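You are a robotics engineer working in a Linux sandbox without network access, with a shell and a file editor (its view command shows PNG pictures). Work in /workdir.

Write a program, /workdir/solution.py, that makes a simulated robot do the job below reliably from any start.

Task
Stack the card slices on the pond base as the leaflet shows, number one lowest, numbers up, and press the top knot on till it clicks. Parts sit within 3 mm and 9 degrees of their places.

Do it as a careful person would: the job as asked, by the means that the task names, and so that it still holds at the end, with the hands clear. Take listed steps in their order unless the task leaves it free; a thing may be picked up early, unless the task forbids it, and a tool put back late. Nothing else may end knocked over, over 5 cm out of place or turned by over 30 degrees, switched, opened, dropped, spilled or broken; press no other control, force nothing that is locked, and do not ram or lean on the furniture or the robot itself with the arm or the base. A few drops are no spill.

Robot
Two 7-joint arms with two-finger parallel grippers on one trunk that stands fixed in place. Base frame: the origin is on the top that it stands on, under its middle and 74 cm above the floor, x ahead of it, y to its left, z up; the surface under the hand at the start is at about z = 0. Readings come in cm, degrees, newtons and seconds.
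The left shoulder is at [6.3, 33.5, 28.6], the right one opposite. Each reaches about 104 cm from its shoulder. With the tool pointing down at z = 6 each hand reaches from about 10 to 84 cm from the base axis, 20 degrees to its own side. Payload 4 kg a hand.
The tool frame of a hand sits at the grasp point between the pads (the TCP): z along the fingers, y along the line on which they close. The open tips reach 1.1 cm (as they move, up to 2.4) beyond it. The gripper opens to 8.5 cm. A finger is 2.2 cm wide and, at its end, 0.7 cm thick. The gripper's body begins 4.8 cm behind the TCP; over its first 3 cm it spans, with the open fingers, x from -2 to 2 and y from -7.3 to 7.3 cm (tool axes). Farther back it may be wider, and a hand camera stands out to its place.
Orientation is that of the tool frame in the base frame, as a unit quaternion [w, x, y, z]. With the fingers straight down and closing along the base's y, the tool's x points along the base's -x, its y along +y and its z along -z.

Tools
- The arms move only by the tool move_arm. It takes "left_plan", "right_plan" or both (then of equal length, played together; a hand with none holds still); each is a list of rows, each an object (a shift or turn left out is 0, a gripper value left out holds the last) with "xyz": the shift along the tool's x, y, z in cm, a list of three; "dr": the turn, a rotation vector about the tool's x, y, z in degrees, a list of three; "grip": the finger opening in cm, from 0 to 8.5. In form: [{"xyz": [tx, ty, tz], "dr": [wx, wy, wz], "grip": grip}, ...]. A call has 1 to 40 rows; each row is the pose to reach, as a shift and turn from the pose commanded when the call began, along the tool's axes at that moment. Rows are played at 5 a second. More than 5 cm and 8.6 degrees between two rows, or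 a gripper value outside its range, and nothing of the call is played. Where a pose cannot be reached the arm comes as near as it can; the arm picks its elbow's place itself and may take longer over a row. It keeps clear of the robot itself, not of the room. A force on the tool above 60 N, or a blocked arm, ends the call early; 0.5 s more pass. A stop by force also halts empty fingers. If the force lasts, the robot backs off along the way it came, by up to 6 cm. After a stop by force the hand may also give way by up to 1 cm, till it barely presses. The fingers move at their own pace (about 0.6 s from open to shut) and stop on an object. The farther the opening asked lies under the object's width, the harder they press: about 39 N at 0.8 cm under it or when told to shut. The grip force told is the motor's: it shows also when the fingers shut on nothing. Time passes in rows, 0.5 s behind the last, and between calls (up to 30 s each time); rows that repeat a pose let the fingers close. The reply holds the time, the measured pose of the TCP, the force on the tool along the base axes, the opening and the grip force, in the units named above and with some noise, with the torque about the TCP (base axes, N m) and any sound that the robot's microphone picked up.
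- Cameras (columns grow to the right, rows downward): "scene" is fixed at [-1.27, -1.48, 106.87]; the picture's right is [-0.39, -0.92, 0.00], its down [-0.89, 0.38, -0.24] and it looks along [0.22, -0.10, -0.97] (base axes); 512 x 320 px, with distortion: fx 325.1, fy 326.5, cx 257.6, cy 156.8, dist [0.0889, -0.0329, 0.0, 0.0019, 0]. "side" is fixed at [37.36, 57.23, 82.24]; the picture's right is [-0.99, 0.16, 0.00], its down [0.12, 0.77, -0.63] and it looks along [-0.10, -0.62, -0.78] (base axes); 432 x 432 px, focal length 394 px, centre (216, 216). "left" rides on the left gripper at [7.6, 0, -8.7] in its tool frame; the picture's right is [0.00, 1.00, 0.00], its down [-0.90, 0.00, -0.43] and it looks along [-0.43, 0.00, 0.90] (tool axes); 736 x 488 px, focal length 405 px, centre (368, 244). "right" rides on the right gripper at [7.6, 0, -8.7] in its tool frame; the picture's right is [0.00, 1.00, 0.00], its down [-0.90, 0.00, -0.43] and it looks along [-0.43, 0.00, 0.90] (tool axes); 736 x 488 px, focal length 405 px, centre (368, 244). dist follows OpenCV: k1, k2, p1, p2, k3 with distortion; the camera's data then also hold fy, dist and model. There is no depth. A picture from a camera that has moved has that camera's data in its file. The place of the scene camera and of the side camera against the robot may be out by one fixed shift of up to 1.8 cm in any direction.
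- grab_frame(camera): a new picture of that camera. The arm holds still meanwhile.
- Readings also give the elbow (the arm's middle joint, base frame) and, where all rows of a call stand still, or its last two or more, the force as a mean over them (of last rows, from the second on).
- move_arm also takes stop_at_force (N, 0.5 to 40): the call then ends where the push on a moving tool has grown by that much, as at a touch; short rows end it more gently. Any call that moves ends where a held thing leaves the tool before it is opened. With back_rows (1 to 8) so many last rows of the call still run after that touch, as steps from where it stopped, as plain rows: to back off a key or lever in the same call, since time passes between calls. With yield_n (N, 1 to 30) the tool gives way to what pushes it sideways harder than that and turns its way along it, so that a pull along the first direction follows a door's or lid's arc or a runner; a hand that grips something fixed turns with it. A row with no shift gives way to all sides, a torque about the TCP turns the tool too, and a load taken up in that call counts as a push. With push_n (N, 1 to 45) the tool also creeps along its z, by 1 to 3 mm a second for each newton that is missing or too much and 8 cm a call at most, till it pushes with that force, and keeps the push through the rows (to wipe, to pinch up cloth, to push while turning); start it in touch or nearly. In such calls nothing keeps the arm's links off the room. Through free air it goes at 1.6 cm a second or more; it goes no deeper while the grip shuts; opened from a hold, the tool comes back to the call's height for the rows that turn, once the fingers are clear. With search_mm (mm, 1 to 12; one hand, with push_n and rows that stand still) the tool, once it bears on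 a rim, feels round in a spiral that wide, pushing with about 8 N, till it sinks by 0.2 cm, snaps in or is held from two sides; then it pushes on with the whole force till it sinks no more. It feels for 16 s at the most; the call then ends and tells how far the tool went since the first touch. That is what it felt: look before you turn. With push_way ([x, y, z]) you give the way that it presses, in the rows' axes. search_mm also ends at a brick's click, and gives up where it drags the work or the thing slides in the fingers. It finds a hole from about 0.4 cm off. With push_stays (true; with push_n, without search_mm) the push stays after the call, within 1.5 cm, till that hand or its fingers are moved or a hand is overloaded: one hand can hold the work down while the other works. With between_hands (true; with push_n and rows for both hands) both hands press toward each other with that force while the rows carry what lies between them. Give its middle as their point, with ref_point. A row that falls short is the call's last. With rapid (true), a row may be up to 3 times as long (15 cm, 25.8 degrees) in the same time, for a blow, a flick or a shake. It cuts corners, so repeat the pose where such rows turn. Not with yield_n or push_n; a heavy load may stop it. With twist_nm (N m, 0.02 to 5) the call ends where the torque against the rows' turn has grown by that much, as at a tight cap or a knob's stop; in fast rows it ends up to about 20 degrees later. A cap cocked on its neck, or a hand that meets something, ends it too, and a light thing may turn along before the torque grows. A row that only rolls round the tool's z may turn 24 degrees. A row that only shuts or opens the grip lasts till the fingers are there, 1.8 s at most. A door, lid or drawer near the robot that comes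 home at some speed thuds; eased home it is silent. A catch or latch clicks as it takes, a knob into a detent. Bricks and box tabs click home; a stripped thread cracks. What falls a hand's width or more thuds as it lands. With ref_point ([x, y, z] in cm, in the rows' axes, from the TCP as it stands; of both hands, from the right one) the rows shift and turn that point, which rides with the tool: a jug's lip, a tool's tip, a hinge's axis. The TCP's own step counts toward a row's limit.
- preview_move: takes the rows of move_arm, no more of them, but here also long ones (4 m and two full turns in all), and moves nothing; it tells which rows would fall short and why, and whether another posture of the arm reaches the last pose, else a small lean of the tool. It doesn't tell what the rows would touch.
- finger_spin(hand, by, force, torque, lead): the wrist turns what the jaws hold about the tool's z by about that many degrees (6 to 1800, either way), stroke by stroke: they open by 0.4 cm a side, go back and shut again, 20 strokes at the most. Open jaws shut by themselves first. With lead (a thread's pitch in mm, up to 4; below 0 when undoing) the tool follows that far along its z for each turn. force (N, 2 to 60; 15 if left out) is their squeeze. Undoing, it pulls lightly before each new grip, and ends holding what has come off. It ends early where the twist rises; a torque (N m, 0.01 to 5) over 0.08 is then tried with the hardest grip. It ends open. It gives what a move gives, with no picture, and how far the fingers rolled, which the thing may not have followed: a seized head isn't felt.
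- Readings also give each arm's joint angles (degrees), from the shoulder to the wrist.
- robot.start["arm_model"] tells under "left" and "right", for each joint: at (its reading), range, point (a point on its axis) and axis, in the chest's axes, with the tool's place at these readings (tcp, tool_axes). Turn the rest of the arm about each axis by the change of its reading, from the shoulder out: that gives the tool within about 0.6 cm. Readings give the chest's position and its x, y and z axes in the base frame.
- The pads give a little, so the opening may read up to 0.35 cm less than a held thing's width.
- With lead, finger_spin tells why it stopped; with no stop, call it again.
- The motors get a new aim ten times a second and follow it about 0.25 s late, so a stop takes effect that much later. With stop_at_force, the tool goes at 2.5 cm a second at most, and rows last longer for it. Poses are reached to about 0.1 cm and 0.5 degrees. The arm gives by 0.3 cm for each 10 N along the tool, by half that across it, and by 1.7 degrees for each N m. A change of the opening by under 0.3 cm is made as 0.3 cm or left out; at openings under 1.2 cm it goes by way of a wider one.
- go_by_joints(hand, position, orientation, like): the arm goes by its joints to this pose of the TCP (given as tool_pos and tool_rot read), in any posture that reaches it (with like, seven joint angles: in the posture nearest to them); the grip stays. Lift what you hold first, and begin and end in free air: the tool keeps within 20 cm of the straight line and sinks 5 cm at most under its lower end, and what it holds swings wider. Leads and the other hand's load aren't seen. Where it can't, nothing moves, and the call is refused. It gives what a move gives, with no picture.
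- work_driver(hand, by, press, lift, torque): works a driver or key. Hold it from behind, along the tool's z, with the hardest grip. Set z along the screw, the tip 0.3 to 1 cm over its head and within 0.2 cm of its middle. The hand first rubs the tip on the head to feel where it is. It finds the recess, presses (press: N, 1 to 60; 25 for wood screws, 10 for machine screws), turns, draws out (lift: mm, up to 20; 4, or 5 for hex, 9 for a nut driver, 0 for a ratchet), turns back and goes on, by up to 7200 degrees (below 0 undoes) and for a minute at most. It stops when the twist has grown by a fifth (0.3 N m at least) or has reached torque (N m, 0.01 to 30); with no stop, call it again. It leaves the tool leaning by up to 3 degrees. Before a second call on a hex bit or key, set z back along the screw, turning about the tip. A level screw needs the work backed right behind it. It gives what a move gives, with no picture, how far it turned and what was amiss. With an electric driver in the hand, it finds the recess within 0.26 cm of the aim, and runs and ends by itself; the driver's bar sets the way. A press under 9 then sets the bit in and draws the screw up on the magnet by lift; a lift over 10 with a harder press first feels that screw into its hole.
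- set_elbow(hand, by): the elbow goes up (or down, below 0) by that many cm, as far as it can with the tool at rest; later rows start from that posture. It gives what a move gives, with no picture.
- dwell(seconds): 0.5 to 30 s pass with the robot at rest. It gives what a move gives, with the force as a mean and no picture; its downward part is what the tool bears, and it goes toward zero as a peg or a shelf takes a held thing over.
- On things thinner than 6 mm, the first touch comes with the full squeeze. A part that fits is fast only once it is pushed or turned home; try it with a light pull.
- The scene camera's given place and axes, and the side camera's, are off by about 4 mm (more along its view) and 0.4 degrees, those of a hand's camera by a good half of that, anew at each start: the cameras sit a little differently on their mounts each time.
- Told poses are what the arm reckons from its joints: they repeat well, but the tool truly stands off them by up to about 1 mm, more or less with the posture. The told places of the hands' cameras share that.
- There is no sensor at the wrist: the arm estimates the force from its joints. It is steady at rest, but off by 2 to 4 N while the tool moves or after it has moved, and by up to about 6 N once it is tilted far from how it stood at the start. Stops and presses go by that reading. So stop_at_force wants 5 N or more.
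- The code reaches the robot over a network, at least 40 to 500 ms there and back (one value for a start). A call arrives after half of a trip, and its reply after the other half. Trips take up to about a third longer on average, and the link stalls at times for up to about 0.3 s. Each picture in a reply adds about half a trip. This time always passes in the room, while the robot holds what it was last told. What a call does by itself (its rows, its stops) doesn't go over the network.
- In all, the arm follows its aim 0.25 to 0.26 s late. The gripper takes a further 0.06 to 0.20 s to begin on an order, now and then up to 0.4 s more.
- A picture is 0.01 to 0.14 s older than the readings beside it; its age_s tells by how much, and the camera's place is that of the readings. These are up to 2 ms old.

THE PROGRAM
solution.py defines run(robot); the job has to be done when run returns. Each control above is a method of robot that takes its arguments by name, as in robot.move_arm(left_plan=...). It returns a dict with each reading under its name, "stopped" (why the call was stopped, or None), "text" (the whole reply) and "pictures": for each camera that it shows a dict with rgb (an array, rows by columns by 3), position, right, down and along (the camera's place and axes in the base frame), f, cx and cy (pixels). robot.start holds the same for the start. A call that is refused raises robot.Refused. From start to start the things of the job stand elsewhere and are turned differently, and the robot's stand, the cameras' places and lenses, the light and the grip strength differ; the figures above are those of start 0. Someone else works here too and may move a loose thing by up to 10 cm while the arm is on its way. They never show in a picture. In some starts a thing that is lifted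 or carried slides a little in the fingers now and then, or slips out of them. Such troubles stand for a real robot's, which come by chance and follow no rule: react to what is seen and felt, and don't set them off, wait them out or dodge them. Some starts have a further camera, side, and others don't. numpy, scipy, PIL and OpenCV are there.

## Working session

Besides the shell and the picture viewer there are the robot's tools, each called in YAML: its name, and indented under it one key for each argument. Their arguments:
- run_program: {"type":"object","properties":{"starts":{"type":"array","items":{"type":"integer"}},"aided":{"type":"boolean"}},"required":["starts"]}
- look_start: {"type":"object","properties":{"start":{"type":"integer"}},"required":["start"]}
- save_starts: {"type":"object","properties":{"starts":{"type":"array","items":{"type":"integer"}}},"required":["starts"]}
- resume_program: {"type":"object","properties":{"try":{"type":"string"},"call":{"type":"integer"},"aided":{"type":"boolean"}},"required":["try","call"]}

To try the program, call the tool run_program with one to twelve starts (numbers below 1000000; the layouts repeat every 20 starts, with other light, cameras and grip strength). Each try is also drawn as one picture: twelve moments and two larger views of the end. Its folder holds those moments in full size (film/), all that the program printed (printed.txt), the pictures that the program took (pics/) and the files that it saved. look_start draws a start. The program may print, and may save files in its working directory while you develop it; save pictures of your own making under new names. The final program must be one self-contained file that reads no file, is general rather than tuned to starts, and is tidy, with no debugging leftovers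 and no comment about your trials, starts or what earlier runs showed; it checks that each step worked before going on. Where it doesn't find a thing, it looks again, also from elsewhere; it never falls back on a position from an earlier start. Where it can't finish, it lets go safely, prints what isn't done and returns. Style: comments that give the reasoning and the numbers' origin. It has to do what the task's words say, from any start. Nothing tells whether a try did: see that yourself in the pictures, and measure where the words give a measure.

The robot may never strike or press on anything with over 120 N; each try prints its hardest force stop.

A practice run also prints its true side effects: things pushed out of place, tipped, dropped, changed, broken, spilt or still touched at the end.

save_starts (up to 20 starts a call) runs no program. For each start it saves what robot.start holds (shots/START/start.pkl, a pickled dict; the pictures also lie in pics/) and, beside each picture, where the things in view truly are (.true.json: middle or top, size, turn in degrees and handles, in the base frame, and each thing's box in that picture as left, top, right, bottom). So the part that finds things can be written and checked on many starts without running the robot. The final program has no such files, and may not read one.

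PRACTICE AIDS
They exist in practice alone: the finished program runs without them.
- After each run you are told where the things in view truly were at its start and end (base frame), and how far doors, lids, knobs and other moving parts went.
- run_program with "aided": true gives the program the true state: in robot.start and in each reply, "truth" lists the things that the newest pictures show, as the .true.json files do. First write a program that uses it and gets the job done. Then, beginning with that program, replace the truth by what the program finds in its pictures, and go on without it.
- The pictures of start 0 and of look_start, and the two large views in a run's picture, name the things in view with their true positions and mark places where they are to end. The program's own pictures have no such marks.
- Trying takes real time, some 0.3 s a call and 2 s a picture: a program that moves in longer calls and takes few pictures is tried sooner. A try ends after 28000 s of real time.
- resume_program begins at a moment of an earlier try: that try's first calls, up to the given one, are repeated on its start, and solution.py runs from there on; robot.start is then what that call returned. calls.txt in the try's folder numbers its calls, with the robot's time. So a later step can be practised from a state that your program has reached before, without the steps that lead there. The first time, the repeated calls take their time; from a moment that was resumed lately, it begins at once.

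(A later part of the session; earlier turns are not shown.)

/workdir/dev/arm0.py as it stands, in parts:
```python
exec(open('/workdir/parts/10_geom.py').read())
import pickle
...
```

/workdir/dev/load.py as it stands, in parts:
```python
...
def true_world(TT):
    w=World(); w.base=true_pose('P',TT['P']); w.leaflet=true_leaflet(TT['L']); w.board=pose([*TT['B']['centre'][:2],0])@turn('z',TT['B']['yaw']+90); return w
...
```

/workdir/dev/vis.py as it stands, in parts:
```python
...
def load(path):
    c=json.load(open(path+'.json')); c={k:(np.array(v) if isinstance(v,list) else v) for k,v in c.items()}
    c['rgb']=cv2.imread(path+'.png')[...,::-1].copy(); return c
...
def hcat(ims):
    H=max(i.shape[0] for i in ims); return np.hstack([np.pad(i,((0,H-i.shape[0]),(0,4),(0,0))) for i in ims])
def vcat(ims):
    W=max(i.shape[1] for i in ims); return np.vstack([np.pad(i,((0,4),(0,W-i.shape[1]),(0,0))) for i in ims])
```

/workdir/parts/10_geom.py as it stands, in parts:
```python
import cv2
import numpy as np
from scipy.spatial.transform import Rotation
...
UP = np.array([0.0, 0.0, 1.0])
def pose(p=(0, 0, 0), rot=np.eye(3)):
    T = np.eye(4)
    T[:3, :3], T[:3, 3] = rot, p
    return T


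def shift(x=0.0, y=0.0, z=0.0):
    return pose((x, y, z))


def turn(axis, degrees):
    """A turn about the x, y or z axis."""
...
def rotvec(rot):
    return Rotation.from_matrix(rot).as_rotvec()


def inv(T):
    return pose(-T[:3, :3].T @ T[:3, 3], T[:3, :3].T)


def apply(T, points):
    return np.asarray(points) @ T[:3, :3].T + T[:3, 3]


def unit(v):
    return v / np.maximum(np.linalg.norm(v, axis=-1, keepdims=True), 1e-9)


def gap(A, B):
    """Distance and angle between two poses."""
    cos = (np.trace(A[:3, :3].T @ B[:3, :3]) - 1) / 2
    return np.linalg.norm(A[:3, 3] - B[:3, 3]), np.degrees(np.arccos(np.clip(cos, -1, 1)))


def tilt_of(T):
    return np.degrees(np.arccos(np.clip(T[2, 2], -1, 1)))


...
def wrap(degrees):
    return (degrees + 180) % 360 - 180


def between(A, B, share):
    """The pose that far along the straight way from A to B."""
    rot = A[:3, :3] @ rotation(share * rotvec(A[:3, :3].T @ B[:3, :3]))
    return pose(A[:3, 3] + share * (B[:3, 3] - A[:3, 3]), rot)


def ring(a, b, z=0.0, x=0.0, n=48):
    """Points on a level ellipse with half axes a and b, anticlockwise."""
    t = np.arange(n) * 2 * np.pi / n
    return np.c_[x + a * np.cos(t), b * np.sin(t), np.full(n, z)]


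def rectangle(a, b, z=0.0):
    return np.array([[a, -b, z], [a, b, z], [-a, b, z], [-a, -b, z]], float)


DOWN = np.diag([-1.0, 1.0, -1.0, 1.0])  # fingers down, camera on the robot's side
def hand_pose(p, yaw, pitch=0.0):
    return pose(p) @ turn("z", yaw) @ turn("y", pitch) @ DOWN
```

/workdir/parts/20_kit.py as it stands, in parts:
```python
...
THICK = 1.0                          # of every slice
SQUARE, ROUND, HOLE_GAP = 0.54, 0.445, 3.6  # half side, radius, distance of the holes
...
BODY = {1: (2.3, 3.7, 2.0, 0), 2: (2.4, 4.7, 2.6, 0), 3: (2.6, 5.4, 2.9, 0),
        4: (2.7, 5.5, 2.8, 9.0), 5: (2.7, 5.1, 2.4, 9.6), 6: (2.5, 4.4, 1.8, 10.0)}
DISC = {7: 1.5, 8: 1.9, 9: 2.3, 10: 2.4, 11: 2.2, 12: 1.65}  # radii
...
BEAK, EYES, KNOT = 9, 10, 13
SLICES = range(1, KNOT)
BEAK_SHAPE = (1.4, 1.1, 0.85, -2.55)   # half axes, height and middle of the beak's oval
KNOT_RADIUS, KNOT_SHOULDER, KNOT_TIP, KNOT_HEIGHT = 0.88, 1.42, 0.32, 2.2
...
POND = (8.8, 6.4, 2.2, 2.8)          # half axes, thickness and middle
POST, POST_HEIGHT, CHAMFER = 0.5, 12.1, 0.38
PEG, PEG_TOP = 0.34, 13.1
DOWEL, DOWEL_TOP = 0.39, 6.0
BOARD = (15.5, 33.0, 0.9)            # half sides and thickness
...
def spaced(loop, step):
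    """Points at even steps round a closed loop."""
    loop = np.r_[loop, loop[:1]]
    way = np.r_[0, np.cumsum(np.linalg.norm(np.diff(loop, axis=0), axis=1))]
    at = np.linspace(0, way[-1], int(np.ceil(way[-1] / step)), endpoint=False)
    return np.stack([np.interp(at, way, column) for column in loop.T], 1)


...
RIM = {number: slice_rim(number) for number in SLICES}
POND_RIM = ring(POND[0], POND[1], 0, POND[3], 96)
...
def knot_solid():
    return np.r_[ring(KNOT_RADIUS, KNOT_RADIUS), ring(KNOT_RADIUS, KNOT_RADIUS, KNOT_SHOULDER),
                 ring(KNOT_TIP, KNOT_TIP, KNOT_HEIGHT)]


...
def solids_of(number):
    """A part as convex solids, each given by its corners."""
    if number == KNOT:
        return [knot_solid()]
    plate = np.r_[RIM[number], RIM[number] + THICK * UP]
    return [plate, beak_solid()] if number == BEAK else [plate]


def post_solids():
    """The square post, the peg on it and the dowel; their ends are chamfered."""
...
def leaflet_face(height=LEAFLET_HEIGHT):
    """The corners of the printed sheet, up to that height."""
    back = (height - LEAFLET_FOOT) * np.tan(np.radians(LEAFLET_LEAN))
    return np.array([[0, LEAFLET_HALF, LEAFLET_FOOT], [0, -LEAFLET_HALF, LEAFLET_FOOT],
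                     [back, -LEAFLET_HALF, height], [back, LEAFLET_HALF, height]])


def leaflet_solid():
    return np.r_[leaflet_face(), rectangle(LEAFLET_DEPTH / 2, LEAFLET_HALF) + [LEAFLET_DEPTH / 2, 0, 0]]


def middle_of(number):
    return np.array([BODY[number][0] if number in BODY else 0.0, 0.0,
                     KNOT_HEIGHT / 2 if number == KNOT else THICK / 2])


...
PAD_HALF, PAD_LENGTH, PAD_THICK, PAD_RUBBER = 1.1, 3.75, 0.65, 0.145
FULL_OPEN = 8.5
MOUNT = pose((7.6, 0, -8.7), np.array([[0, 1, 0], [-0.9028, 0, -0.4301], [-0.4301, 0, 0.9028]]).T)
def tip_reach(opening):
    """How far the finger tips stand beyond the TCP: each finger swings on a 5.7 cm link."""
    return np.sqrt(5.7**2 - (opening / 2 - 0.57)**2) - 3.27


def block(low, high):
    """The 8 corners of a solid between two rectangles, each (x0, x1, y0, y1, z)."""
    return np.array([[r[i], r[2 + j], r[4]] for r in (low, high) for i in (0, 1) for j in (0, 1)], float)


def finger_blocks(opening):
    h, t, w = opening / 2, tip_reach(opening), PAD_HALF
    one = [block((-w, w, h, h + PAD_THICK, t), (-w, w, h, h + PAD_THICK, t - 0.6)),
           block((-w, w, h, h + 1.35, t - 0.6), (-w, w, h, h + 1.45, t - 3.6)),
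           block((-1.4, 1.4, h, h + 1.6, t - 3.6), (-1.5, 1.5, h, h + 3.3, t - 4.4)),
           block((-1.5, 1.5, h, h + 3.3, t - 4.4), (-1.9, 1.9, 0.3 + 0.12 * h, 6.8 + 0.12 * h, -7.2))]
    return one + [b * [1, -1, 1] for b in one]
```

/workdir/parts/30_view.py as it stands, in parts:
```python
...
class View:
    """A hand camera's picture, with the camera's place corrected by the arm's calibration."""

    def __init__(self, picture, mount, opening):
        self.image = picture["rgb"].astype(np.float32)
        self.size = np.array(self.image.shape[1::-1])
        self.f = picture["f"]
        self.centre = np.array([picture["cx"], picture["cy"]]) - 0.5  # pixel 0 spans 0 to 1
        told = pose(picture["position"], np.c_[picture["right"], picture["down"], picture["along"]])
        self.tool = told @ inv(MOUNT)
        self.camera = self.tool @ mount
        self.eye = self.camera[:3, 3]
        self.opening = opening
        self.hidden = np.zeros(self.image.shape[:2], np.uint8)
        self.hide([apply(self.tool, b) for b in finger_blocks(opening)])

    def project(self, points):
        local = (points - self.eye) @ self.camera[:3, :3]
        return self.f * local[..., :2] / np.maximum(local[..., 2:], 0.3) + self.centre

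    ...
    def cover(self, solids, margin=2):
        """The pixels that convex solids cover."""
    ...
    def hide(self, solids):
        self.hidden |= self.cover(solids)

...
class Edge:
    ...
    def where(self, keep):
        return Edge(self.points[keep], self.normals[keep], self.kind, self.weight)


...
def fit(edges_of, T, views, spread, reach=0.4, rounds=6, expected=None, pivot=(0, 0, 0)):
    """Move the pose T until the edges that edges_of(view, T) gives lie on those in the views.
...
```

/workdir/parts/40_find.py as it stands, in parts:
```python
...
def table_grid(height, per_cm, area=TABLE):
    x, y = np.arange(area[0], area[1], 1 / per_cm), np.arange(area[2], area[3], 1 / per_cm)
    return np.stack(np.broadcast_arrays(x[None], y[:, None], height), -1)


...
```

```bash
cd /workdir; cat > parts/50_world.py <<'EOF'

# --------------------------------------------------------------------------
# What stands where, and how near a hand comes to it.
# --------------------------------------------------------------------------

def sheet(corners, step):
    """Points all over a flat four-sided face."""
    a, b, _, d = corners
    u, v = (np.linspace(0, 1, int(np.linalg.norm(side) / step) + 2) for side in (b - a, d - a))
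    return (a + u[:, None, None] * (b - a) + v[None, :, None] * (d - a)).reshape(-1, 3)


def skin_of(number):
    """Points about 4 mm apart on a part's surface."""
    if number == KNOT:
        return np.r_[knot_solid()[::4], ring(KNOT_RADIUS, KNOT_RADIUS, KNOT_SHOULDER / 2, n=12)]
    rim, middle = RIM[number], middle_of(number) * [1, 1, 0]
    face = [spaced(middle + share * (rim - middle), 0.8) + THICK * UP for share in (0.25, 0.5, 0.75)]
    wall = [spaced(rim, 0.4) + z * UP for z in (0, THICK / 2, THICK)]
    return np.concatenate(face + wall + solids_of(number)[1:])


def balls(points, radius=0.0):
    return np.c_[points, np.full(len(points), radius)]


SKIN = {number: skin_of(number) for number in PARTS}
POSTS_SKIN = np.concatenate([rectangle(POST, POST, z) for z in np.arange(0, POST_HEIGHT + 0.1, 0.55)]
                            + [ring(PEG, PEG, z, n=8) for z in (PEG_TOP - 0.5, PEG_TOP)]
                            + [ring(DOWEL, DOWEL, z, HOLE_GAP, 6) for z in np.linspace(0, DOWEL_TOP, 12)])
LEAFLET_SKIN = np.concatenate([sheet(leaflet_face(4.0), 0.5), sheet(leaflet_face(), 1.0)]
                              + [spaced(leaflet_solid()[corners], 1.0) for corners in ([0, 3, 5], [1, 2, 4])])
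# The mast between the arms and the two columns that they stand on, as rows of balls.
TRUNK = np.concatenate([balls(np.linspace((0, 0, 0), (0, 0, 70), 30), 7.5)]
                       + [balls(np.linspace((6, y, 0), (6, y, 30), 16), 5.5) for y in (-33, 33)])


class Hand:
    """A hand, with what it holds, as blocks in the tool frame."""

    def __init__(self, opening, load=None, held=None):
        blocks = finger_blocks(opening) + HAND_BODY
        if load:
            (x0, y0, z0), (x1, y1, z1) = SKIN[load].min(0), SKIN[load].max(0)
            blocks = blocks + [apply(held, block((x0, x1, y0, y1, z0), (x0, x1, y0, y1, z1)))]
        blocks = np.array(blocks)
        a, b, c = (blocks[:, corners] for corners in ([0, 4, 0, 2, 0, 1], [1, 5, 1, 3, 2, 3], [2, 6, 4, 6, 4, 5]))
        normals = unit(np.cross(b - a, c - a))
        normals *= np.sign(np.sum(normals * (a - blocks.mean(1, keepdims=True)), -1, keepdims=True))
        self.normals, self.offsets = normals.reshape(-1, 3), np.sum(normals * a, -1).ravel()
        self.corners = blocks.reshape(-1, 3)
        self.low, self.high = self.corners.min(0), self.corners.max(0)

    def room(self, T, obstacles):
        """The distance to the nearest of these balls, if that is under 2 cm."""
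        local, margin = apply(inv(T), obstacles[:, :3]), obstacles[:, 3:] + 2
        near = ((local > self.low - margin) & (local < self.high + margin)).all(1)
        if not near.any():
            return 2.0
        sides = (local[near] @ self.normals.T - self.offsets).reshape(near.sum(), -1, 6)
        return min(2.0, np.min(sides.max(2).min(1) - obstacles[near, 3]))

    def lowest(self, T):
        return apply(T, self.corners)[:, 2].min()


class World:
    def __init__(self):
        self.board = self.leaflet = self.base = None
        self.parts = {}   # the poses of the loose parts, by number
        self.stack = 0    # how many parts are on the post

    def seat(self, number):
        return self.base @ shift(z=POST_HEIGHT if number == KNOT else (number - 1) * THICK)

    def stack_solids(self):
        solids = [apply(self.base, s) for s in post_solids()]
        return solids + [apply(self.seat(n), s) for n in range(1, self.stack + 1) for s in solids_of(n)]

    def ground(self, points):
        """The height of the table, the board or the pond under these points."""
        on_board = (abs(apply(inv(self.board), points)[..., :2]) < BOARD[:2]).all(-1)
        oval = (apply(inv(self.base), points)[..., :2] - [POND[3], 0]) / POND[:2]
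        return np.where(np.sum(oval**2, -1) < 1, BOARD[2] + POND[2], on_board * BOARD[2])

    def air_under(self, number, T):
        """The gap between a part and what it should rest on; below 0 it would be sunk in."""
        points = apply(T, SKIN[number])
        return np.min(points[:, 2] - self.ground(points))


class Obstacles:
    """All that a hand must keep off just now, but for the part that it is after."""

    def __init__(self, world, other_arm, but=None):
        self.world = world
        self.things, self.steps = np.r_[TRUNK, other_arm], np.zeros((0, 4))
        if world.base is not None:
            loose = [apply(T, SKIN[n]) for n, T in world.parts.items() if n != but]
            fixed = [apply(world.base, POSTS_SKIN), apply(world.leaflet, LEAFLET_SKIN)]
            self.things = np.r_[self.things, balls(np.concatenate(loose + fixed))]
            stacked = [apply(world.seat(n), SKIN[n]) for n in range(1, world.stack + 1)]
            edges = [apply(world.board, spaced(rectangle(*BOARD), 0.5)), apply(world.base, spaced(POND_RIM, 0.5))]
            self.steps = balls(np.concatenate(stacked + edges))

    def room(self, hand, T):
        """The hand's distance from the things and from the walls just beyond the table."""
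        corners = apply(T, hand.corners)
        return min(hand.room(T, self.things), TABLE[1] - 3 - corners[:, 0].max(), TABLE[3] - 5 - abs(corners[:, 1]).max())

    def air(self, hand, T):
        """The hand's height over the table, the board, the pond and the stack."""
        corners = apply(T, hand.corners)
        ground = self.world.ground(corners) if self.world.base is not None else 0
        return min(hand.room(T, self.steps), np.min(corners[:, 2] - ground))
EOF
python3 - <<'EOF'
s=open('/workdir/parts/20_kit.py').read()
s=s.replace("SLICES = range(1, KNOT)\n","SLICES, PARTS = range(1, KNOT), range(1, KNOT + 1)\n")
s+='''

HAND_BODY = [block((-2.1, 2.1, -4.0, 4.0, -4.9), (-2.2, 2.2, -7.3, 7.3, -8.0)),      # palm and knuckles
             block((-2.2, 2.2, -7.3, 7.3, -8.0), (-4.1, 4.1, -5.0, 5.0, -10.2)),
             block((-4.2, 4.2, -4.2, 4.2, -10.2), (-5.2, 5.2, -5.2, 5.2, -36.0)),    # wrist
             block((-5.8, -3.0, -2.0, 2.0, -8.2), (-5.8, -3.0, -2.0, 2.0, -12.6)),   # plug
             block((6.1, 10.2, -1.8, 1.8, -8.0), (3.0, 10.2, -1.8, 1.8, -13.0)),     # camera
             block((0.0, 7.7, -5.0, 5.0, -13.4), (0.0, 7.7, -5.0, 5.0, -17.6))]      # the arm's own sensor head
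'''
open('/workdir/parts/20_kit.py','w').write(s)
s=open('/workdir/parts/30_view.py').read()
s=s.replace('''    def __init__(self, picture, mount, opening):
        self.image''','''    def __init__(self, picture, mount, opening):
        self.mount = mount
        self.image''')
s=s.replace('''    def project(self, points):''','''    def from_tool(self):
        """The same picture with the tool frame for its world: a held part stands still in it."""
        view = copy.copy(self)
        view.tool, view.camera, view.eye = np.eye(4), self.mount, self.mount[:3, 3]
        view.hidden = view.cover(finger_blocks(self.opening))
        return view

    def project(self, points):''')
s+='''

def camera_mount(picture, opening):
    """Where a hand's camera really sits, from where it sees the fingers. It is told to about 2 mm and 0.25 degrees."""
    view = View(picture, MOUNT, opening).from_tool()
    view.hidden[:] = 0
    found = fit(finger_edges, np.eye(4), [view], (0.2, 0.2, 0.2, 0.25, 0.25, 0.25), 0.45, 10, pivot=MOUNT[:3, 3])
    return inv(found.pose) @ MOUNT, found.score[0]
'''
open('/workdir/parts/30_view.py','w').write(s)
s=open('/workdir/parts/10_geom.py').read()
s=s.replace("import cv2\n","import copy\nimport heapq\n\nimport cv2\n")
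open('/workdir/parts/10_geom.py','w').write(s)
EOF
cat > parts/60_arm.py <<'EOF'

# --------------------------------------------------------------------------
# Moving an arm.
# --------------------------------------------------------------------------

UPPER_ARM, FOREARM, WRIST = 42.08, 31.43, 30.95  # from the arm model's joint axes
ROW_SHIFT, ROW_TURN = 4.5, 8.0                   # a row may have 5 cm and 8.6 degrees
OVER_POST = BOARD[2] + POND[2] + PEG_TOP + 3.0   # long ways are made above this height


class Setback(Exception):
    """A step did not work out."""


def lifted(T, by):
    return shift(z=by) @ T


def straight(start, goal, step=ROW_SHIFT):
    distance, angle = gap(start, goal)
    count = int(max(1, np.ceil(distance / step), np.ceil(angle / ROW_TURN)))
    return [between(start, goal, (i + 1) / count) for i in range(count)]


class Arm:
    def __init__(self, robot, side, world):
        self.robot, self.side, self.world = robot, side, world
        self.outward = 1 if side == "left" else -1
        model = robot.start["arm_model"][side]
        self.limits = np.array(model["range"])
        self.signs = np.array([-self.outward, 1, self.outward, 1, self.outward, 1, self.outward])  # mirror images
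        self.shoulder = np.array(robot.start["chest position"]) + [*model["point"][0][:2], 0]
        self.park = hand_pose((34, 42 * self.outward, 34), 90 * self.outward, 8)  # looks down on its end of the table
        self.other = None
        self.load, self.held = None, None   # the number of the part in the hand and its pose in the tool frame
        self.mount = MOUNT
        self.bias = np.zeros(3)             # from the tool's reading to where the camera's data have it
        self.note(robot.start)

    def note(self, reply):
        w, x, y, z = reply[self.side + "_tool_rot"]
        self.at = pose(reply[self.side + "_tool_pos"] + self.bias, Rotation.from_quat([x, y, z, w]).as_matrix())
        self.joints = np.array(reply[self.side + "_joint angles"])
        self.opening = reply[self.side + "_opening"]
        self.force = np.array(reply[self.side + "_contact_force"])

    def picture(self):
        return self.robot.grab_frame(camera=self.side)["pictures"][self.side]

    def look(self):
        view = View(self.picture(), self.mount, self.opening)
        self.bias = self.bias + view.tool[:3, 3] - self.at[:3, 3]
        self.at = view.tool
        if self.load:
            view.hide([apply(view.tool @ self.held, s) for s in solids_of(self.load)])
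        return view

    def posture(self, T):
        """The joint angles for a pose with the elbow straight up, or None if it is out of reach."""
        way = T[:3, 3] - WRIST * T[:3, 2] - self.shoulder
        length = np.linalg.norm(way)
        cos = (length**2 - UPPER_ARM**2 - FOREARM**2) / (2 * UPPER_ARM * FOREARM)
        if abs(cos) >= 1:
            return None
        bend = np.arccos(cos)
        lean = np.arccos(way[2] / length) - np.arctan2(FOREARM * np.sin(bend), UPPER_ARM + FOREARM * cos)
        heading, lean, bend = np.degrees([np.arctan2(way[1], way[0]), lean, bend])
        M = (turn("z", heading) @ turn("y", lean + bend)).T @ T
        wrist = np.degrees([np.arctan2(M[1, 2], M[0, 2]), np.arccos(np.clip(M[2, 2], -1, 1)), np.arctan2(-M[2, 1], M[2, 0])])
        q = np.r_[heading, lean, 0, bend, wrist] * self.signs
        return q if (q > self.limits[:, 0] + 2).all() and (q < self.limits[:, 1] - 2).all() else None

    def chain(self, q):
        """The frames of the elbow, the wrist and the tool at these joint angles."""
        a = q * self.signs
        elbow = pose(self.shoulder) @ turn("z", a[0]) @ turn("y", a[1]) @ turn("z", a[2]) @ shift(z=UPPER_ARM)
        wrist = elbow @ turn("y", a[3]) @ shift(z=FOREARM)
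        return elbow, wrist, wrist @ turn("z", a[4]) @ turn("y", a[5]) @ turn("z", a[6] + 180) @ shift(z=WRIST)

    def strain(self, T):
        """A cost for nearing a joint's limit or a straight wrist, where the arm follows badly."""
        q = self.posture(T)
        if q is None or q[5] < 12 or abs(q[6]) > 165:
            return np.inf
        return 0.1 * (max(abs(q[6]) - 125, 0) + max(abs(q[4]) - 110, 0) + max(30 - q[5], 0) + max(q[5] - 100, 0)
                      + 3 * max(q[3] - 136, 0) + max(35 - q[3], 0))

    def bulk(self, q):
        """The arm as a row of balls."""
        elbow, wrist, tool = self.chain(q)
        links = [self.shoulder, elbow[:3, 3], wrist[:3, 3], apply(tool, (0, 0, -10))]
        return np.concatenate([balls(np.linspace(a, b, 10), 7.0) for a, b in zip(links, links[1:])]
                              + [balls(apply(tool, [(0, 0, -3), (5, 0, -11)]), 8.0)])

    def obstacles(self, but=None):
        return Obstacles(self.world, self.other.bulk(self.other.joints), but or self.load)

    def swing(self, start, goal):
        """Rows along which all joints turn evenly, so that none meets its limit; the tool doesn't sag."""
        first, last = self.posture(start), self.posture(goal)
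        if first is None or last is None:
            return None
        rows, before = [start], start
        for share in np.linspace(0, 1, int(abs(last - first).max() / 1.2) + 3)[1:]:
            T = self.chain(first + share * (last - first))[2]
            T[2, 3] = max(T[2, 3], start[2, 3] + share * (goal[2, 3] - start[2, 3]))
            distance, angle = gap(rows[-1], T)
            if distance > ROW_SHIFT or angle > ROW_TURN:
                rows.append(before)
            before = T
        return rows[1:] + [goal]

    def route(self, start, goal, hand, obstacles):
        """Rows from start to goal that keep the hand clear, or None: straight if it is near, else up and over."""
        def room(T):
            return min(obstacles.room(hand, T), obstacles.air(hand, T))

        distance, angle = gap(start, goal)
        ways = [straight(start, goal)] if distance < 14 and angle < 35 else []
        for height in (OVER_POST, OVER_POST + 6, OVER_POST + 14):
            top, over = (lifted(T, max(height - hand.lowest(T), 0.01)) for T in (start, goal))
            across = self.swing(top, over)
            if across:
                ways.append(straight(start, top) + across + straight(over, goal))
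        needed = min(1.2, room(start), room(goal)) - 0.1
        for rows in ways:
            steps = [T for a, b in zip([start] + rows, rows) for T in straight(a, b, 2.3)]
            postures = [self.posture(T) for T in steps]
            if all(q is not None for q in postures) and abs(np.diff(postures, axis=0)).max(initial=0) < 45:
                if all(room(T) >= needed for T in steps):
                    return rows
        return None

    def plan_of(self, poses):
        moves = [inv(self.at) @ T for T in poses]
        return [{"xyz": D[:3, 3].tolist(), "dr": np.degrees(rotvec(D[:3, :3])).tolist()} for D in moves]

    def reaches(self, poses):
        """Ask the robot, which also knows where it would meet itself."""
        picked = np.unique(np.linspace(0, len(poses) - 1, 40).round().astype(int))
        try:
            reply = self.robot.preview_move(**{self.side + "_plan": self.plan_of([poses[i] for i in picked])})
        except self.robot.Refused:
            return False
        return "fall short" not in reply["text"]

    def play(self, poses, grip=None, **options):
        """Go through these poses, in as many calls as it takes. Gives the last reply."""
        while True:
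            count = 1
            while count < min(40, len(poses)) and gap(self.at, poses[count])[1] < 160:
                count += 1
            plan = self.plan_of(poses[:count])
            if grip is not None:
                plan[0]["grip"] = float(np.clip(grip, 0, FULL_OPEN))
            reply = self.robot.move_arm(**{self.side + "_plan": plan}, **options)
            self.note(reply)
            if reply["stopped"] or count == len(poses):
                return reply
            poses = straight(self.at, poses[count]) + poses[count + 1:]

    def move(self, poses, grip=None):
        """A move through free air, which has to arrive."""
        reply = self.play(poses, grip)
        distance, angle = gap(self.at, poses[-1])
        if reply["stopped"] or distance > 1.0 or angle > 3:
            raise Setback(f"the {self.side} hand did not arrive ({reply['stopped'] or 'it fell short'})")

    def travel(self, goal, grip=None):
        hand = Hand(max(self.opening, grip or 0), self.load, self.held)
        rows = self.route(self.at, goal, hand, self.obstacles())
        if rows is None:
            raise Setback(f"the {self.side} hand has no free way")
        self.move(rows, grip)

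    def settle(self, goal):
        """Poses are reached to about 1 mm but read to 0.1 mm, so the rest can be made up."""
        for _ in range(3):
            distance, angle = gap(self.at, goal)
            if distance > 0.025 or angle > 0.2:
                self.move(straight(self.at, goal))

    def set_grip(self, opening):
        return self.play([self.at], opening)

    def raise_elbow(self):
        """The plans count on an elbow that is up. Bring it there if it leans or the arm is twisted."""
        goal = self.at if self.posture(self.at) is not None else hand_pose(self.at[:3, 3], 25 * self.outward)
        wanted = self.posture(goal)
        if wanted is None:
            return
        now, then = (self.chain(q)[0][:3, 3] for q in (self.joints, wanted))
        if np.linalg.norm(now - then) > 12 or abs(self.joints - wanted).max() > 60:
            x, y, z, w = Rotation.from_matrix(goal[:3, :3]).as_quat()
            try:
                self.note(self.robot.go_by_joints(hand=self.side, position=goal[:3, 3].tolist(),
                                                  orientation=[w, x, y, z], like=wanted.tolist()))
            except self.robot.Refused:
                pass

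    def retire(self):
        if gap(self.at, self.park)[0] > 2:
            self.travel(self.park)
            self.raise_elbow()
EOF
cat > parts/70_plan.py <<'EOF'

# --------------------------------------------------------------------------
# Choosing a grasp that works both where a part lies and where it has to go.
# --------------------------------------------------------------------------

HOVER, LOOK = 5.0, 13.0   # heights over a part from which the hand looks before it takes it


class Grasp:
    """The tool's pose in a part's frame, the width between the pads and a cost for how poorly it holds."""

    def __init__(self, tool, width, cost, exact=True):
        self.tool, self.width, self.cost = tool, width, cost
        self.exact = exact  # else it only serves to lay the part down somewhere better


def slice_grasps(number, T):
    """Slices are taken by their edge, with the hand upright or pitched about the closing line."""
    up = T[2, :3]  # in the slice's frame
    if number in BODY:
        lines = [(heading, aside) for heading in (0, 180) for aside in (0, -1.5, 1.5, -3, 3)]
    else:
        level = np.degrees(np.arctan2(up[1], up[0]))  # closing along the line that it leans about
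        lines = [(heading, 0) for heading in [*range(0, 360, 15), level, level + 180]]
    for heading, aside in lines:
        frame = shift(middle_of(number)[0] + aside) @ turn("z", heading)
        rim = apply(inv(frame), SKIN[number])
        width = 2 * (DISC[number] if number in DISC else rim[abs(rim[:, 0]) < 0.7, 1].max())
        slope = np.degrees(np.arcsin(up @ frame[:3, 1]))
        cost = 1.5 * abs(aside)
        if number == EYES and 7 < abs(wrap(2 * heading)) / 2 < 70:
            cost += 4  # a pad would rest on an eye, which stands 38 degrees off the beak's line
        for roll in [0] + ([-slope / 2, -0.75 * slope, -slope] if abs(slope) > 6 else []):
            sin, cos = abs(np.sin(np.radians(roll))), np.cos(np.radians(roll))
            across = width * cos + THICK * sin
            for pitch in range(-50, 51, 10):
                for bite in (0.82, 0.62, 0.42):  # how far down the wall the pads' lowest corners reach
                    # A pitched pad touches only near its lower corner, so the wall is put there.
                    side, inset = (1 if pitch >= 0 else -1), np.interp(abs(pitch), (0, 20), (PAD_HALF, 0.6))
                    tool = (frame @ shift(side * inset, 0, THICK / 2) @ turn("x", roll)
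                            @ shift(z=THICK / 2 - bite - width / 2 * sin) @ turn("y", pitch) @ DOWN
                            @ shift(side * PAD_HALF, 0, -tip_reach(across)))
                    yield Grasp(tool, across, cost + 0.06 * abs(pitch) + 0.4 * abs(roll) + 14 * (0.82 - bite),
                                exact=abs(roll) < 8 and abs(aside) < 2)


def knot_grasps(T):
    """The knot is taken across its barrel, with the pads clear of its foot; failing that, any way."""
    reach, barrel = tip_reach(2 * KNOT_RADIUS), np.outer(np.linspace(0, KNOT_SHOULDER, 15), UP)
    up = np.degrees(np.arctan2(T[2, 1], T[2, 0]))
    pad = np.array([(-PAD_HALF, 0, reach), (PAD_HALF, 0, reach)])
    for round_it in ((0, -15, 15, -30, 30) if tilt_of(T) > 30 else range(0, 360, 30)):
        for slant in range(0, 101, 10):  # between the fingers and the knot's axis
            for flip in (0, 180):
                axes = turn("z", up + round_it) @ turn("y", slant) @ DOWN @ turn("z", flip)
                for beyond in (0.7, 0.5):  # how far the pads pass the knot's axis
                    corners = apply(inv(turn("z", up + round_it)) @ axes, pad)
                    place = (-beyond - corners[:, 0].min() if slant else 0, 0, 0.2 - corners[:, 2].min())
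                    tool = pose(apply(turn("z", up + round_it), place)) @ axes
                    line = apply(inv(tool), barrel)
                    touch = KNOT_SHOULDER * np.mean((abs(line[:, 0]) < PAD_HALF - 0.1) & (line[:, 2] < reach - 0.1))
                    if touch > 0.4:
                        yield Grasp(tool, 2 * KNOT_RADIUS, 5 * (1.2 - touch) + 0.02 * slant + 5 * (0.7 - beyond))
    middle = apply(T, middle_of(KNOT))
    for yaw in range(0, 360, 15):
        for pitch in (0, -15, 15):
            for beyond in (0.65, 0.4):
                tool = inv(T) @ hand_pose(middle, yaw, pitch) @ shift(z=beyond - reach + 0.02 * abs(pitch))
                skew = abs(tool[2, 1])  # 0: across the barrel, 1: from end to end
                width = np.ptp(apply(inv(tool), knot_solid())[:, 1])
                yield Grasp(tool, width, 25 * skew * (1 - skew) + 3 * skew + 0.1 * abs(pitch) + 10 * (0.65 - beyond), False)


class Plan:
    def __init__(self, arm, grasp, opening, target):
        self.arm, self.grasp, self.opening, self.target = arm, grasp, opening, target


def pose_cost(arm, obstacles, hands, T, rise):
    """A cost for having the hand at T and up to rise above it; infinite if it can't be there.

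    All that is in the way stands on the table, so a hand that comes straight down is nearest at the end.
    """
    cost = max(arm.strain(T), arm.strain(lifted(T, rise)))
    if cost == np.inf or min(obstacles.air(hand, T) for hand in hands) < 0.08:
        return np.inf
    room = obstacles.room(hands[0], T)
    return cost + 6 * max(0.9 - room, 0) if room > 0.15 else np.inf


def plans(number, T, targets, arms, world, exact=True):
    """Ways to take a part from T to one of the target poses, the best first."""
    grasps = [g for g in (knot_grasps(T) if number == KNOT else slice_grasps(number, T)) if g.exact or not exact]
    obstacles = {arm: Obstacles(world, arm.other.bulk(arm.other.posture(arm.other.park)), number) for arm in arms}
    own, hands = balls(apply(T, SKIN[number])), {}

    def hand(opening):
        key = round(min(opening, FULL_OPEN), 1)
        return hands.get(key) or hands.setdefault(key, Hand(key))

    queue = []
    for arm in arms:
        for grasp in grasps:
            pick = T @ grasp.tool
            if pick[2, 2] < -0.45:  # the hand comes from above
                # Other things equal, the nearer arm, and a hand that need not turn far.
                cost = grasp.cost - 0.02 * arm.outward * T[1, 3] + 0.01 * gap(arm.at, pick)[1]
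                for slack, extra in ((1.6, 0), (0.7, 2)):
                    queue.append((cost + extra, len(queue), Plan(arm, grasp, grasp.width + slack, None)))
    heapq.heapify(queue)
    while queue:
        cost, index, plan = heapq.heappop(queue)
        if plan.target is not None:
            yield plan
            continue
        arm, width, pick = plan.arm, plan.grasp.width, T @ plan.grasp.tool
        cost += pose_cost(arm, obstacles[arm], (hand(plan.opening), hand(width)), pick, LOOK)
        if cost < np.inf and hand(plan.opening).room(pick, own) > 0.15:
            extra, plan.target = best_target(arm, obstacles[arm], (hand(width + 0.9), hand(width)), plan.grasp.tool, targets)
            if extra < np.inf:
                heapq.heappush(queue, (cost + extra, index, plan))


def best_target(arm, obstacles, hands, tool, targets):
    """The cost and pose of the best of the targets, each (cost, pose), for a part held like this."""
    best = (np.inf, None)
    for cost, T in targets:
        if cost < best[0]:
            cost += pose_cost(arm, obstacles, hands, T @ tool, max(OVER_POST - T[2, 3], 0))
            if cost < best[0]:
                best = (cost, T)
    return best


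def seat_targets(number, world):
    """The knot is round and may sit any way round."""
    return [(0, world.seat(number) @ turn("z", yaw)) for yaw in (range(0, 360, 15) if number == KNOT else [0])]


def rest_targets(number, world):
    """Poses in which to let a part go on the most open spot of the board, so that it comes to rest face up."""
    spots = apply(world.board, table_grid(BOARD[2], 0.5, (-10, 8, -26, 26)).reshape(-1, 3))
    things = [apply(T, SKIN[n][::5]) for n, T in world.parts.items() if n != number] + [apply(world.base, POND_RIM)]
    room = np.linalg.norm(spots[:, None, :2] - np.concatenate(things)[:, :2], axis=-1).min(1)
    spot = spots[np.argmax(np.minimum(room, 10) - 0.1 * np.linalg.norm(spots - world.base[:3, 3], axis=1))]
    if number == KNOT:
        leans = [(0.05 * abs(roll), turn("y", 90) @ turn("z", spin) @ turn("y", roll))
                 for roll in (0, -20, 20) for spin in range(0, 360, 30)]
    else:
        leans = [(0.3 * abs(a) + 0.3 * abs(b), turn("x", a) @ turn("y", b))
                 for a in (0, -10, 10, -20, 20) for b in (0, -12, 12)]
    targets = []
    for cost, lean in leans:
        for yaw in range(0, 360, 45):
            T = turn("z", yaw) @ lean @ pose(-middle_of(number))
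            for drop in (0.1, 0.5):
                targets.append((cost + 5 * drop, pose(spot + (drop - apply(T, SKIN[number])[:, 2].min()) * UP) @ T))
    return sorted(targets, key=lambda target: target[0])
EOF
cat > tmp/plan1.py <<'EOF'
exec(open('/workdir/dev/load.py').read())
TT=pickle.load(open('tmp/T.pkl','rb'))
class R: pass
def tilt_pose(k,t,w,rng=None):
    # tilt direction unknown: choose the one that rests best
    best=None
    for way in range(0,360,5):
        if k==13:
            T=pose(t['centre'])@turn('z',t['yaw']+90)@turn('y',t['tilt'])@shift(z=-1.1); return T
        xs=np.concatenate(solids_of(k))[:,0]
        T=pose(t['centre'])@turn('z',way)@turn('y',t['tilt'])@turn('z',t['yaw']-way)@shift(-(xs.min()+xs.max())/2,0,-.5)
        P=apply(T,SKIN[k]); a=P[:,2]-w.ground(P); c=abs(a.min())+abs(P[:,2].min())*(t['tilt']>0)
        if best is None or c<best[0]: best=(c,T)
    return best[1]
for i in range(int(sys.argv[1]),20,2):
    r=R(); r.start=pickle.load(open('shots/%d/start.pkl'%i,'rb')); w=true_world(TT[i])
    L,Rr=Arm(r,'left',w),Arm(r,'right',w); L.other=Rr; Rr.other=L
    for A in (L,Rr): A.at=A.park; A.joints=A.posture(A.park)
    w.parts={k:tilt_pose(k,TT[i][k],w) for k in range(1,14) if k in TT[i]}
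    out=[]; t0=time.time()
    for k in range(1,14):
        if k in w.parts:
            T=w.parts[k]; p=next(plans(k,T,seat_targets(k,w),(L,Rr),w),None); tag=''
            if p is None: p=next(plans(k,T,rest_targets(k,w),(L,Rr),w,False),None); tag='RELAY'
            if p is None: out.append('%d:NONE'%k)
            else:
                pk=T@p.grasp.tool; pl=p.target@p.grasp.tool
                out.append('%d:%s%s%.0f/%.0f/%.0f'%(k,tag,p.arm.side[0].upper(),p.grasp.cost,180-tilt_of(pk),180-tilt_of(pl))+('n' if p.opening-p.grasp.width<1 else ''))
                A=p.arm; ob=A.obstacles(k)
                if A.route(A.at,lifted(pk,LOOK),Hand(p.opening),ob) is None: out.append('NOROUTE1')
                if A.route(lifted(pk,5),lifted(pl,max(OVER_POST-p.target[2,3],0)),Hand(p.grasp.width,k,inv(p.grasp.tool)),ob) is None: out.append('NOROUTE2')
            del w.parts[k]
        w.stack=k
    print(i,' '.join(out),'%.0fs'%(time.time()-t0),flush=True)
EOF
export OMP_NUM_THREADS=1 OPENBLAS_NUM_THREADS=1; (python3 tmp/plan1.py 0 > tmp/o0 2>&1 & python3 tmp/plan1.py 1 > tmp/o1 2>&1; wait); cat tmp/o0 tmp/o1
```

```text
0 1:RELAYR0/0/0 NOROUTE2 2:R5/40/40 3:RELAYR2/30/30 4:L1/10/10 5:L2/0/0 NOROUTE1 NOROUTE2 6:L1/10/10 7:R2/30/30 8:L2/30/30 9:L1/10/10 10:R2/30/30 11:L1/10/10 12:R1/10/10 13:R3/8/80 10s
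2 1:R3/20/20 2:L3/20/20 NOROUTE2 3:L1/20/20 NOROUTE2 4:L1/10/10 5:L1/10/10 6:L1/20/20 7:R1/20/20 8:R1/10/10 NOROUTE1 NOROUTE2 9:L0/0/0 10:R2/40/40 11:L0/14/0 12:R0/0/0 13:L2/0/90 7s
4 1:R3/20/20 2:R2/30/30 3:L2/0/0 4:R1/10/10 5:R1/10/10 6:L1/10/10 7:R1/20/20 8:R0/0/0 NOROUTE1 NOROUTE2 9:L0/0/0 10:R1/20/20 11:L0/19/0 12:R0/0/0 13:RELAYR6/0/2 NOROUTE1 13s
6 1:RELAYR3/20/20 NOROUTE2 2:L4/30/30 NOROUTE2 3:L3/20/20 NOROUTE2 4:L1/10/10 5:L1/10/10 6:R1/10/10 NOROUTE2 7:R1/20/20 8:L2/40/40 NOROUTE1 NOROUTE2 9:L1/10/10 10:L3/35/50 NOROUTE2 11:L0/0/0 12:R0/0/0 13:L2/0/90 7s
8 1:R3/20/20 2:R2/30/30 3:L2/0/0 4:L1/10/10 5:R1/10/10 6:L1/10/10 7:R1/20/20 8:R1/10/10 NOROUTE1 NOROUTE2 9:L0/0/0 10:R2/32/40 11:L1/10/10 12:R0/0/0 13:R2/0/90 9s
10 1:R6/10/10 2:RELAYR10/53/50n NOROUTE2 3:L3/10/10 4:R1/10/10 5:L1/10/10 6:L1/10/10 7:R1/20/20 8:R0/0/0 NOROUTE1 NOROUTE2 9:L0/21/0 10:R1/20/20 11:L1/20/20 12:R0/0/0 13:R2/0/90 18s
12 1:L5/40/40 NOROUTE1 2:L2/30/30 3:L1/20/20 4:L1/10/10 5:L1/10/10 6:L1/20/20 7:R1/20/20 8:L1/20/20 9:L0/0/0 10:L0/0/0 11:L0/0/0 12:R0/0/0 13:L3/2/90 NOROUTE2 5s
14 1:R3/20/20 2:R5/40/40 3:L1/20/20 NOROUTE2 4:R1/10/10 5:L1/10/10 6:L1/10/10 7:R1/20/20 8:L1/20/20 9:L0/0/0 10:L0/0/0 NOROUTE1 NOROUTE2 11:L1/10/10 12:R1/10/10 13:L2/0/90 NOROUTE1 NOROUTE2 5s
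16 1:R3/20/20 2:L2/30/30 NOROUTE2 3:L1/20/20 4:L1/10/10 5:L1/10/10 6:L1/20/20 7:R1/20/20 8:L2/30/30 9:L1/14/10 10:L0/0/0 11:L1/9/10 12:R1/10/10 13:RELAYR7/0/2 NOROUTE2 8s
18 1:R6/10/10 2:R2/30/30 3:L3/10/10 4:L1/10/10 5:L1/10/10 6:L1/10/10 7:R1/20/20 8:R0/0/0 NOROUTE1 NOROUTE2 9:L0/14/0 10:R1/20/20 11:L1/10/10 12:R1/20/20 13:L3/2/90 NOROUTE1 NOROUTE2 8s
1 1:R3/20/20 2:R1/10/10 3:L1/20/20 NOROUTE2 4:R1/10/10 5:L1/10/10 6:L1/10/10 7:R1/20/20 8:L1/20/20 9:L0/0/0 10:L0/0/0 NOROUTE1 NOROUTE2 11:L0/0/0 12:R1/10/10 13:L2/10/80 7s
3 1:R3/20/20 NOROUTE1 NOROUTE2 2:L3/20/20 3:L1/20/20 4:L1/10/10 5:L1/10/10 6:L1/10/10 7:R1/21/20 8:L1/20/20 9:L1/10/10 10:L0/0/0 NOROUTE1 NOROUTE2 11:L2/23/30 12:R0/29/0 13:R2/0/90 NOROUTE2 11s
5 1:NONE 2:L2/30/30 3:L1/20/20 4:L1/10/10 5:L1/10/10 6:R1/10/10 NOROUTE1 NOROUTE2 7:R1/20/20 8:RELAYL2/40/40 9:L1/19/20 10:L4/0/0 NOROUTE1 NOROUTE2 11:L1/10/10 12:L0/0/0 NOROUTE1 NOROUTE2 13:RELAYL6/0/35 NOROUTE2 22s
7 1:R3/20/20 NOROUTE1 NOROUTE2 2:L2/30/30 3:L1/20/20 4:L1/10/10 5:L1/10/10 6:L1/20/20 7:R1/20/20 8:L1/20/20 9:L0/0/0 10:R2/24/40 11:L1/10/10 12:R0/0/0 13:RELAYR9/0/34 NOROUTE1 NOROUTE2 10s
9 1:NONE 2:L2/30/30 3:L1/20/20 4:R1/10/10 NOROUTE2 5:L1/10/10 6:R1/10/10 NOROUTE1 NOROUTE2 7:R1/18/20 8:L2/30/30 9:L1/13/10 10:L0/0/0 11:L1/10/10 12:L1/18/20 NOROUTE1 13:R3/2/90 NOROUTE2 8s
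11 1:R3/20/20 NOROUTE1 NOROUTE2 2:L2/30/30 3:L1/20/20 4:L1/10/10 5:L1/10/10 6:L1/20/20 7:R1/20/20 8:L1/20/20 9:L0/0/0 10:R5/20/20 NOROUTE1 11:L0/0/0 12:R1/14/10 13:L2/0/90 8s
13 1:RELAYR3/20/20 NOROUTE2 2:L2/30/30 NOROUTE2 3:L3/20/20 NOROUTE2 4:L1/10/10 5:L1/10/10 6:R1/10/10 NOROUTE2 7:R1/16/20 8:L2/40/40 NOROUTE1 NOROUTE2 9:L1/13/10 10:L0/0/0 NOROUTE1 NOROUTE2 11:L0/15/0 12:R2/30/30 13:R4/58/30 NOROUTE1 NOROUTE2 5s
15 1:R3/20/20 2:L3/20/20 3:L1/20/20 4:L1/10/10 5:L1/10/10 6:RELAYR10/52/50 7:R1/20/20 8:L2/30/30 9:L0/0/0 10:L0/0/0 NOROUTE1 NOROUTE2 11:L1/10/10 12:R0/0/0 13:R2/0/90 12s
17 1:RELAYR3/20/20 NOROUTE2 2:L2/30/30 NOROUTE2 3:L3/20/20 NOROUTE2 4:L1/10/10 5:L1/10/10 6:R1/10/10 NOROUTE2 7:R1/20/20 8:L2/30/30 9:L0/0/0 10:L0/0/0 11:L1/10/10 12:L0/0/0 13:RELAYR10/0/34 NOROUTE2 11s
19 1:R3/20/20 2:R1/10/10 3:L3/10/10 4:L1/10/10 5:L1/10/10 6:L1/10/10 7:R2/30/30 8:L1/20/20 9:L0/0/0 10:L1/20/20 NOROUTE1 NOROUTE2 11:L1/10/10 12:R1/23/10 13:R2/2/90 6s
```

```bash
cd /workdir; cat > tmp/hand1.py <<'EOF'
exec(open('/workdir/dev/load.py').read())
st,log=pickle.load(open('runs/003_start0/log.pkl','rb')); mount,_=pickle.load(open('tmp/cal0.pkl','rb'))
last=st; ims=[]
for i,(n,k,rep) in enumerate(log):
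    if n=='grab_frame' and k['camera']=='left' and i+1 in (174,176,178,180,185,188,194,200):
        v=View(rep['pictures']['left'],mount['left'],8.5)
        w,x,y,z=last['right_tool_rot']; T=pose(last['right_tool_pos'],Rotation.from_quat([x,y,z,w]).as_matrix())
        im=cv2.resize((255*(v.image[...,::-1]/255)**.6).astype(np.uint8),None,fx=1.5,fy=1.5)
        for b in finger_blocks(last['right_opening'])+HAND_BODY:
            cv2.polylines(im,[cv2.convexHull(np.round((v.project(apply(T,b))+.5)*1.5).astype(np.int32))],True,(255,0,255),1)
        ims.append(im[:,300:810]); print(i+1,last['right_opening'],apply(inv(T),v.eye))
    elif 'left_opening' in rep: last=rep
cv2.imwrite('tmp/m.png',vcat([hcat(ims[:4]),hcat(ims[4:])]))
EOF
python3 tmp/hand1.py
```

```text
Traceback (most recent call last):
  File "/workdir/tmp/hand1.py", line 13, in <module>
    cv2.imwrite('tmp/m.png',vcat([hcat(ims[:4]),hcat(ims[4:])]))
                                  ~~~~^^^^^^^^^
  File "/workdir/dev/vis.py", line 26, in hcat
    H=max(i.shape[0] for i in ims); return np.hstack([np.pad(i,((0,H-i.shape[0]),(0,4),(0,0))) for i in ims])
ValueError: max() iterable argument is empty
```

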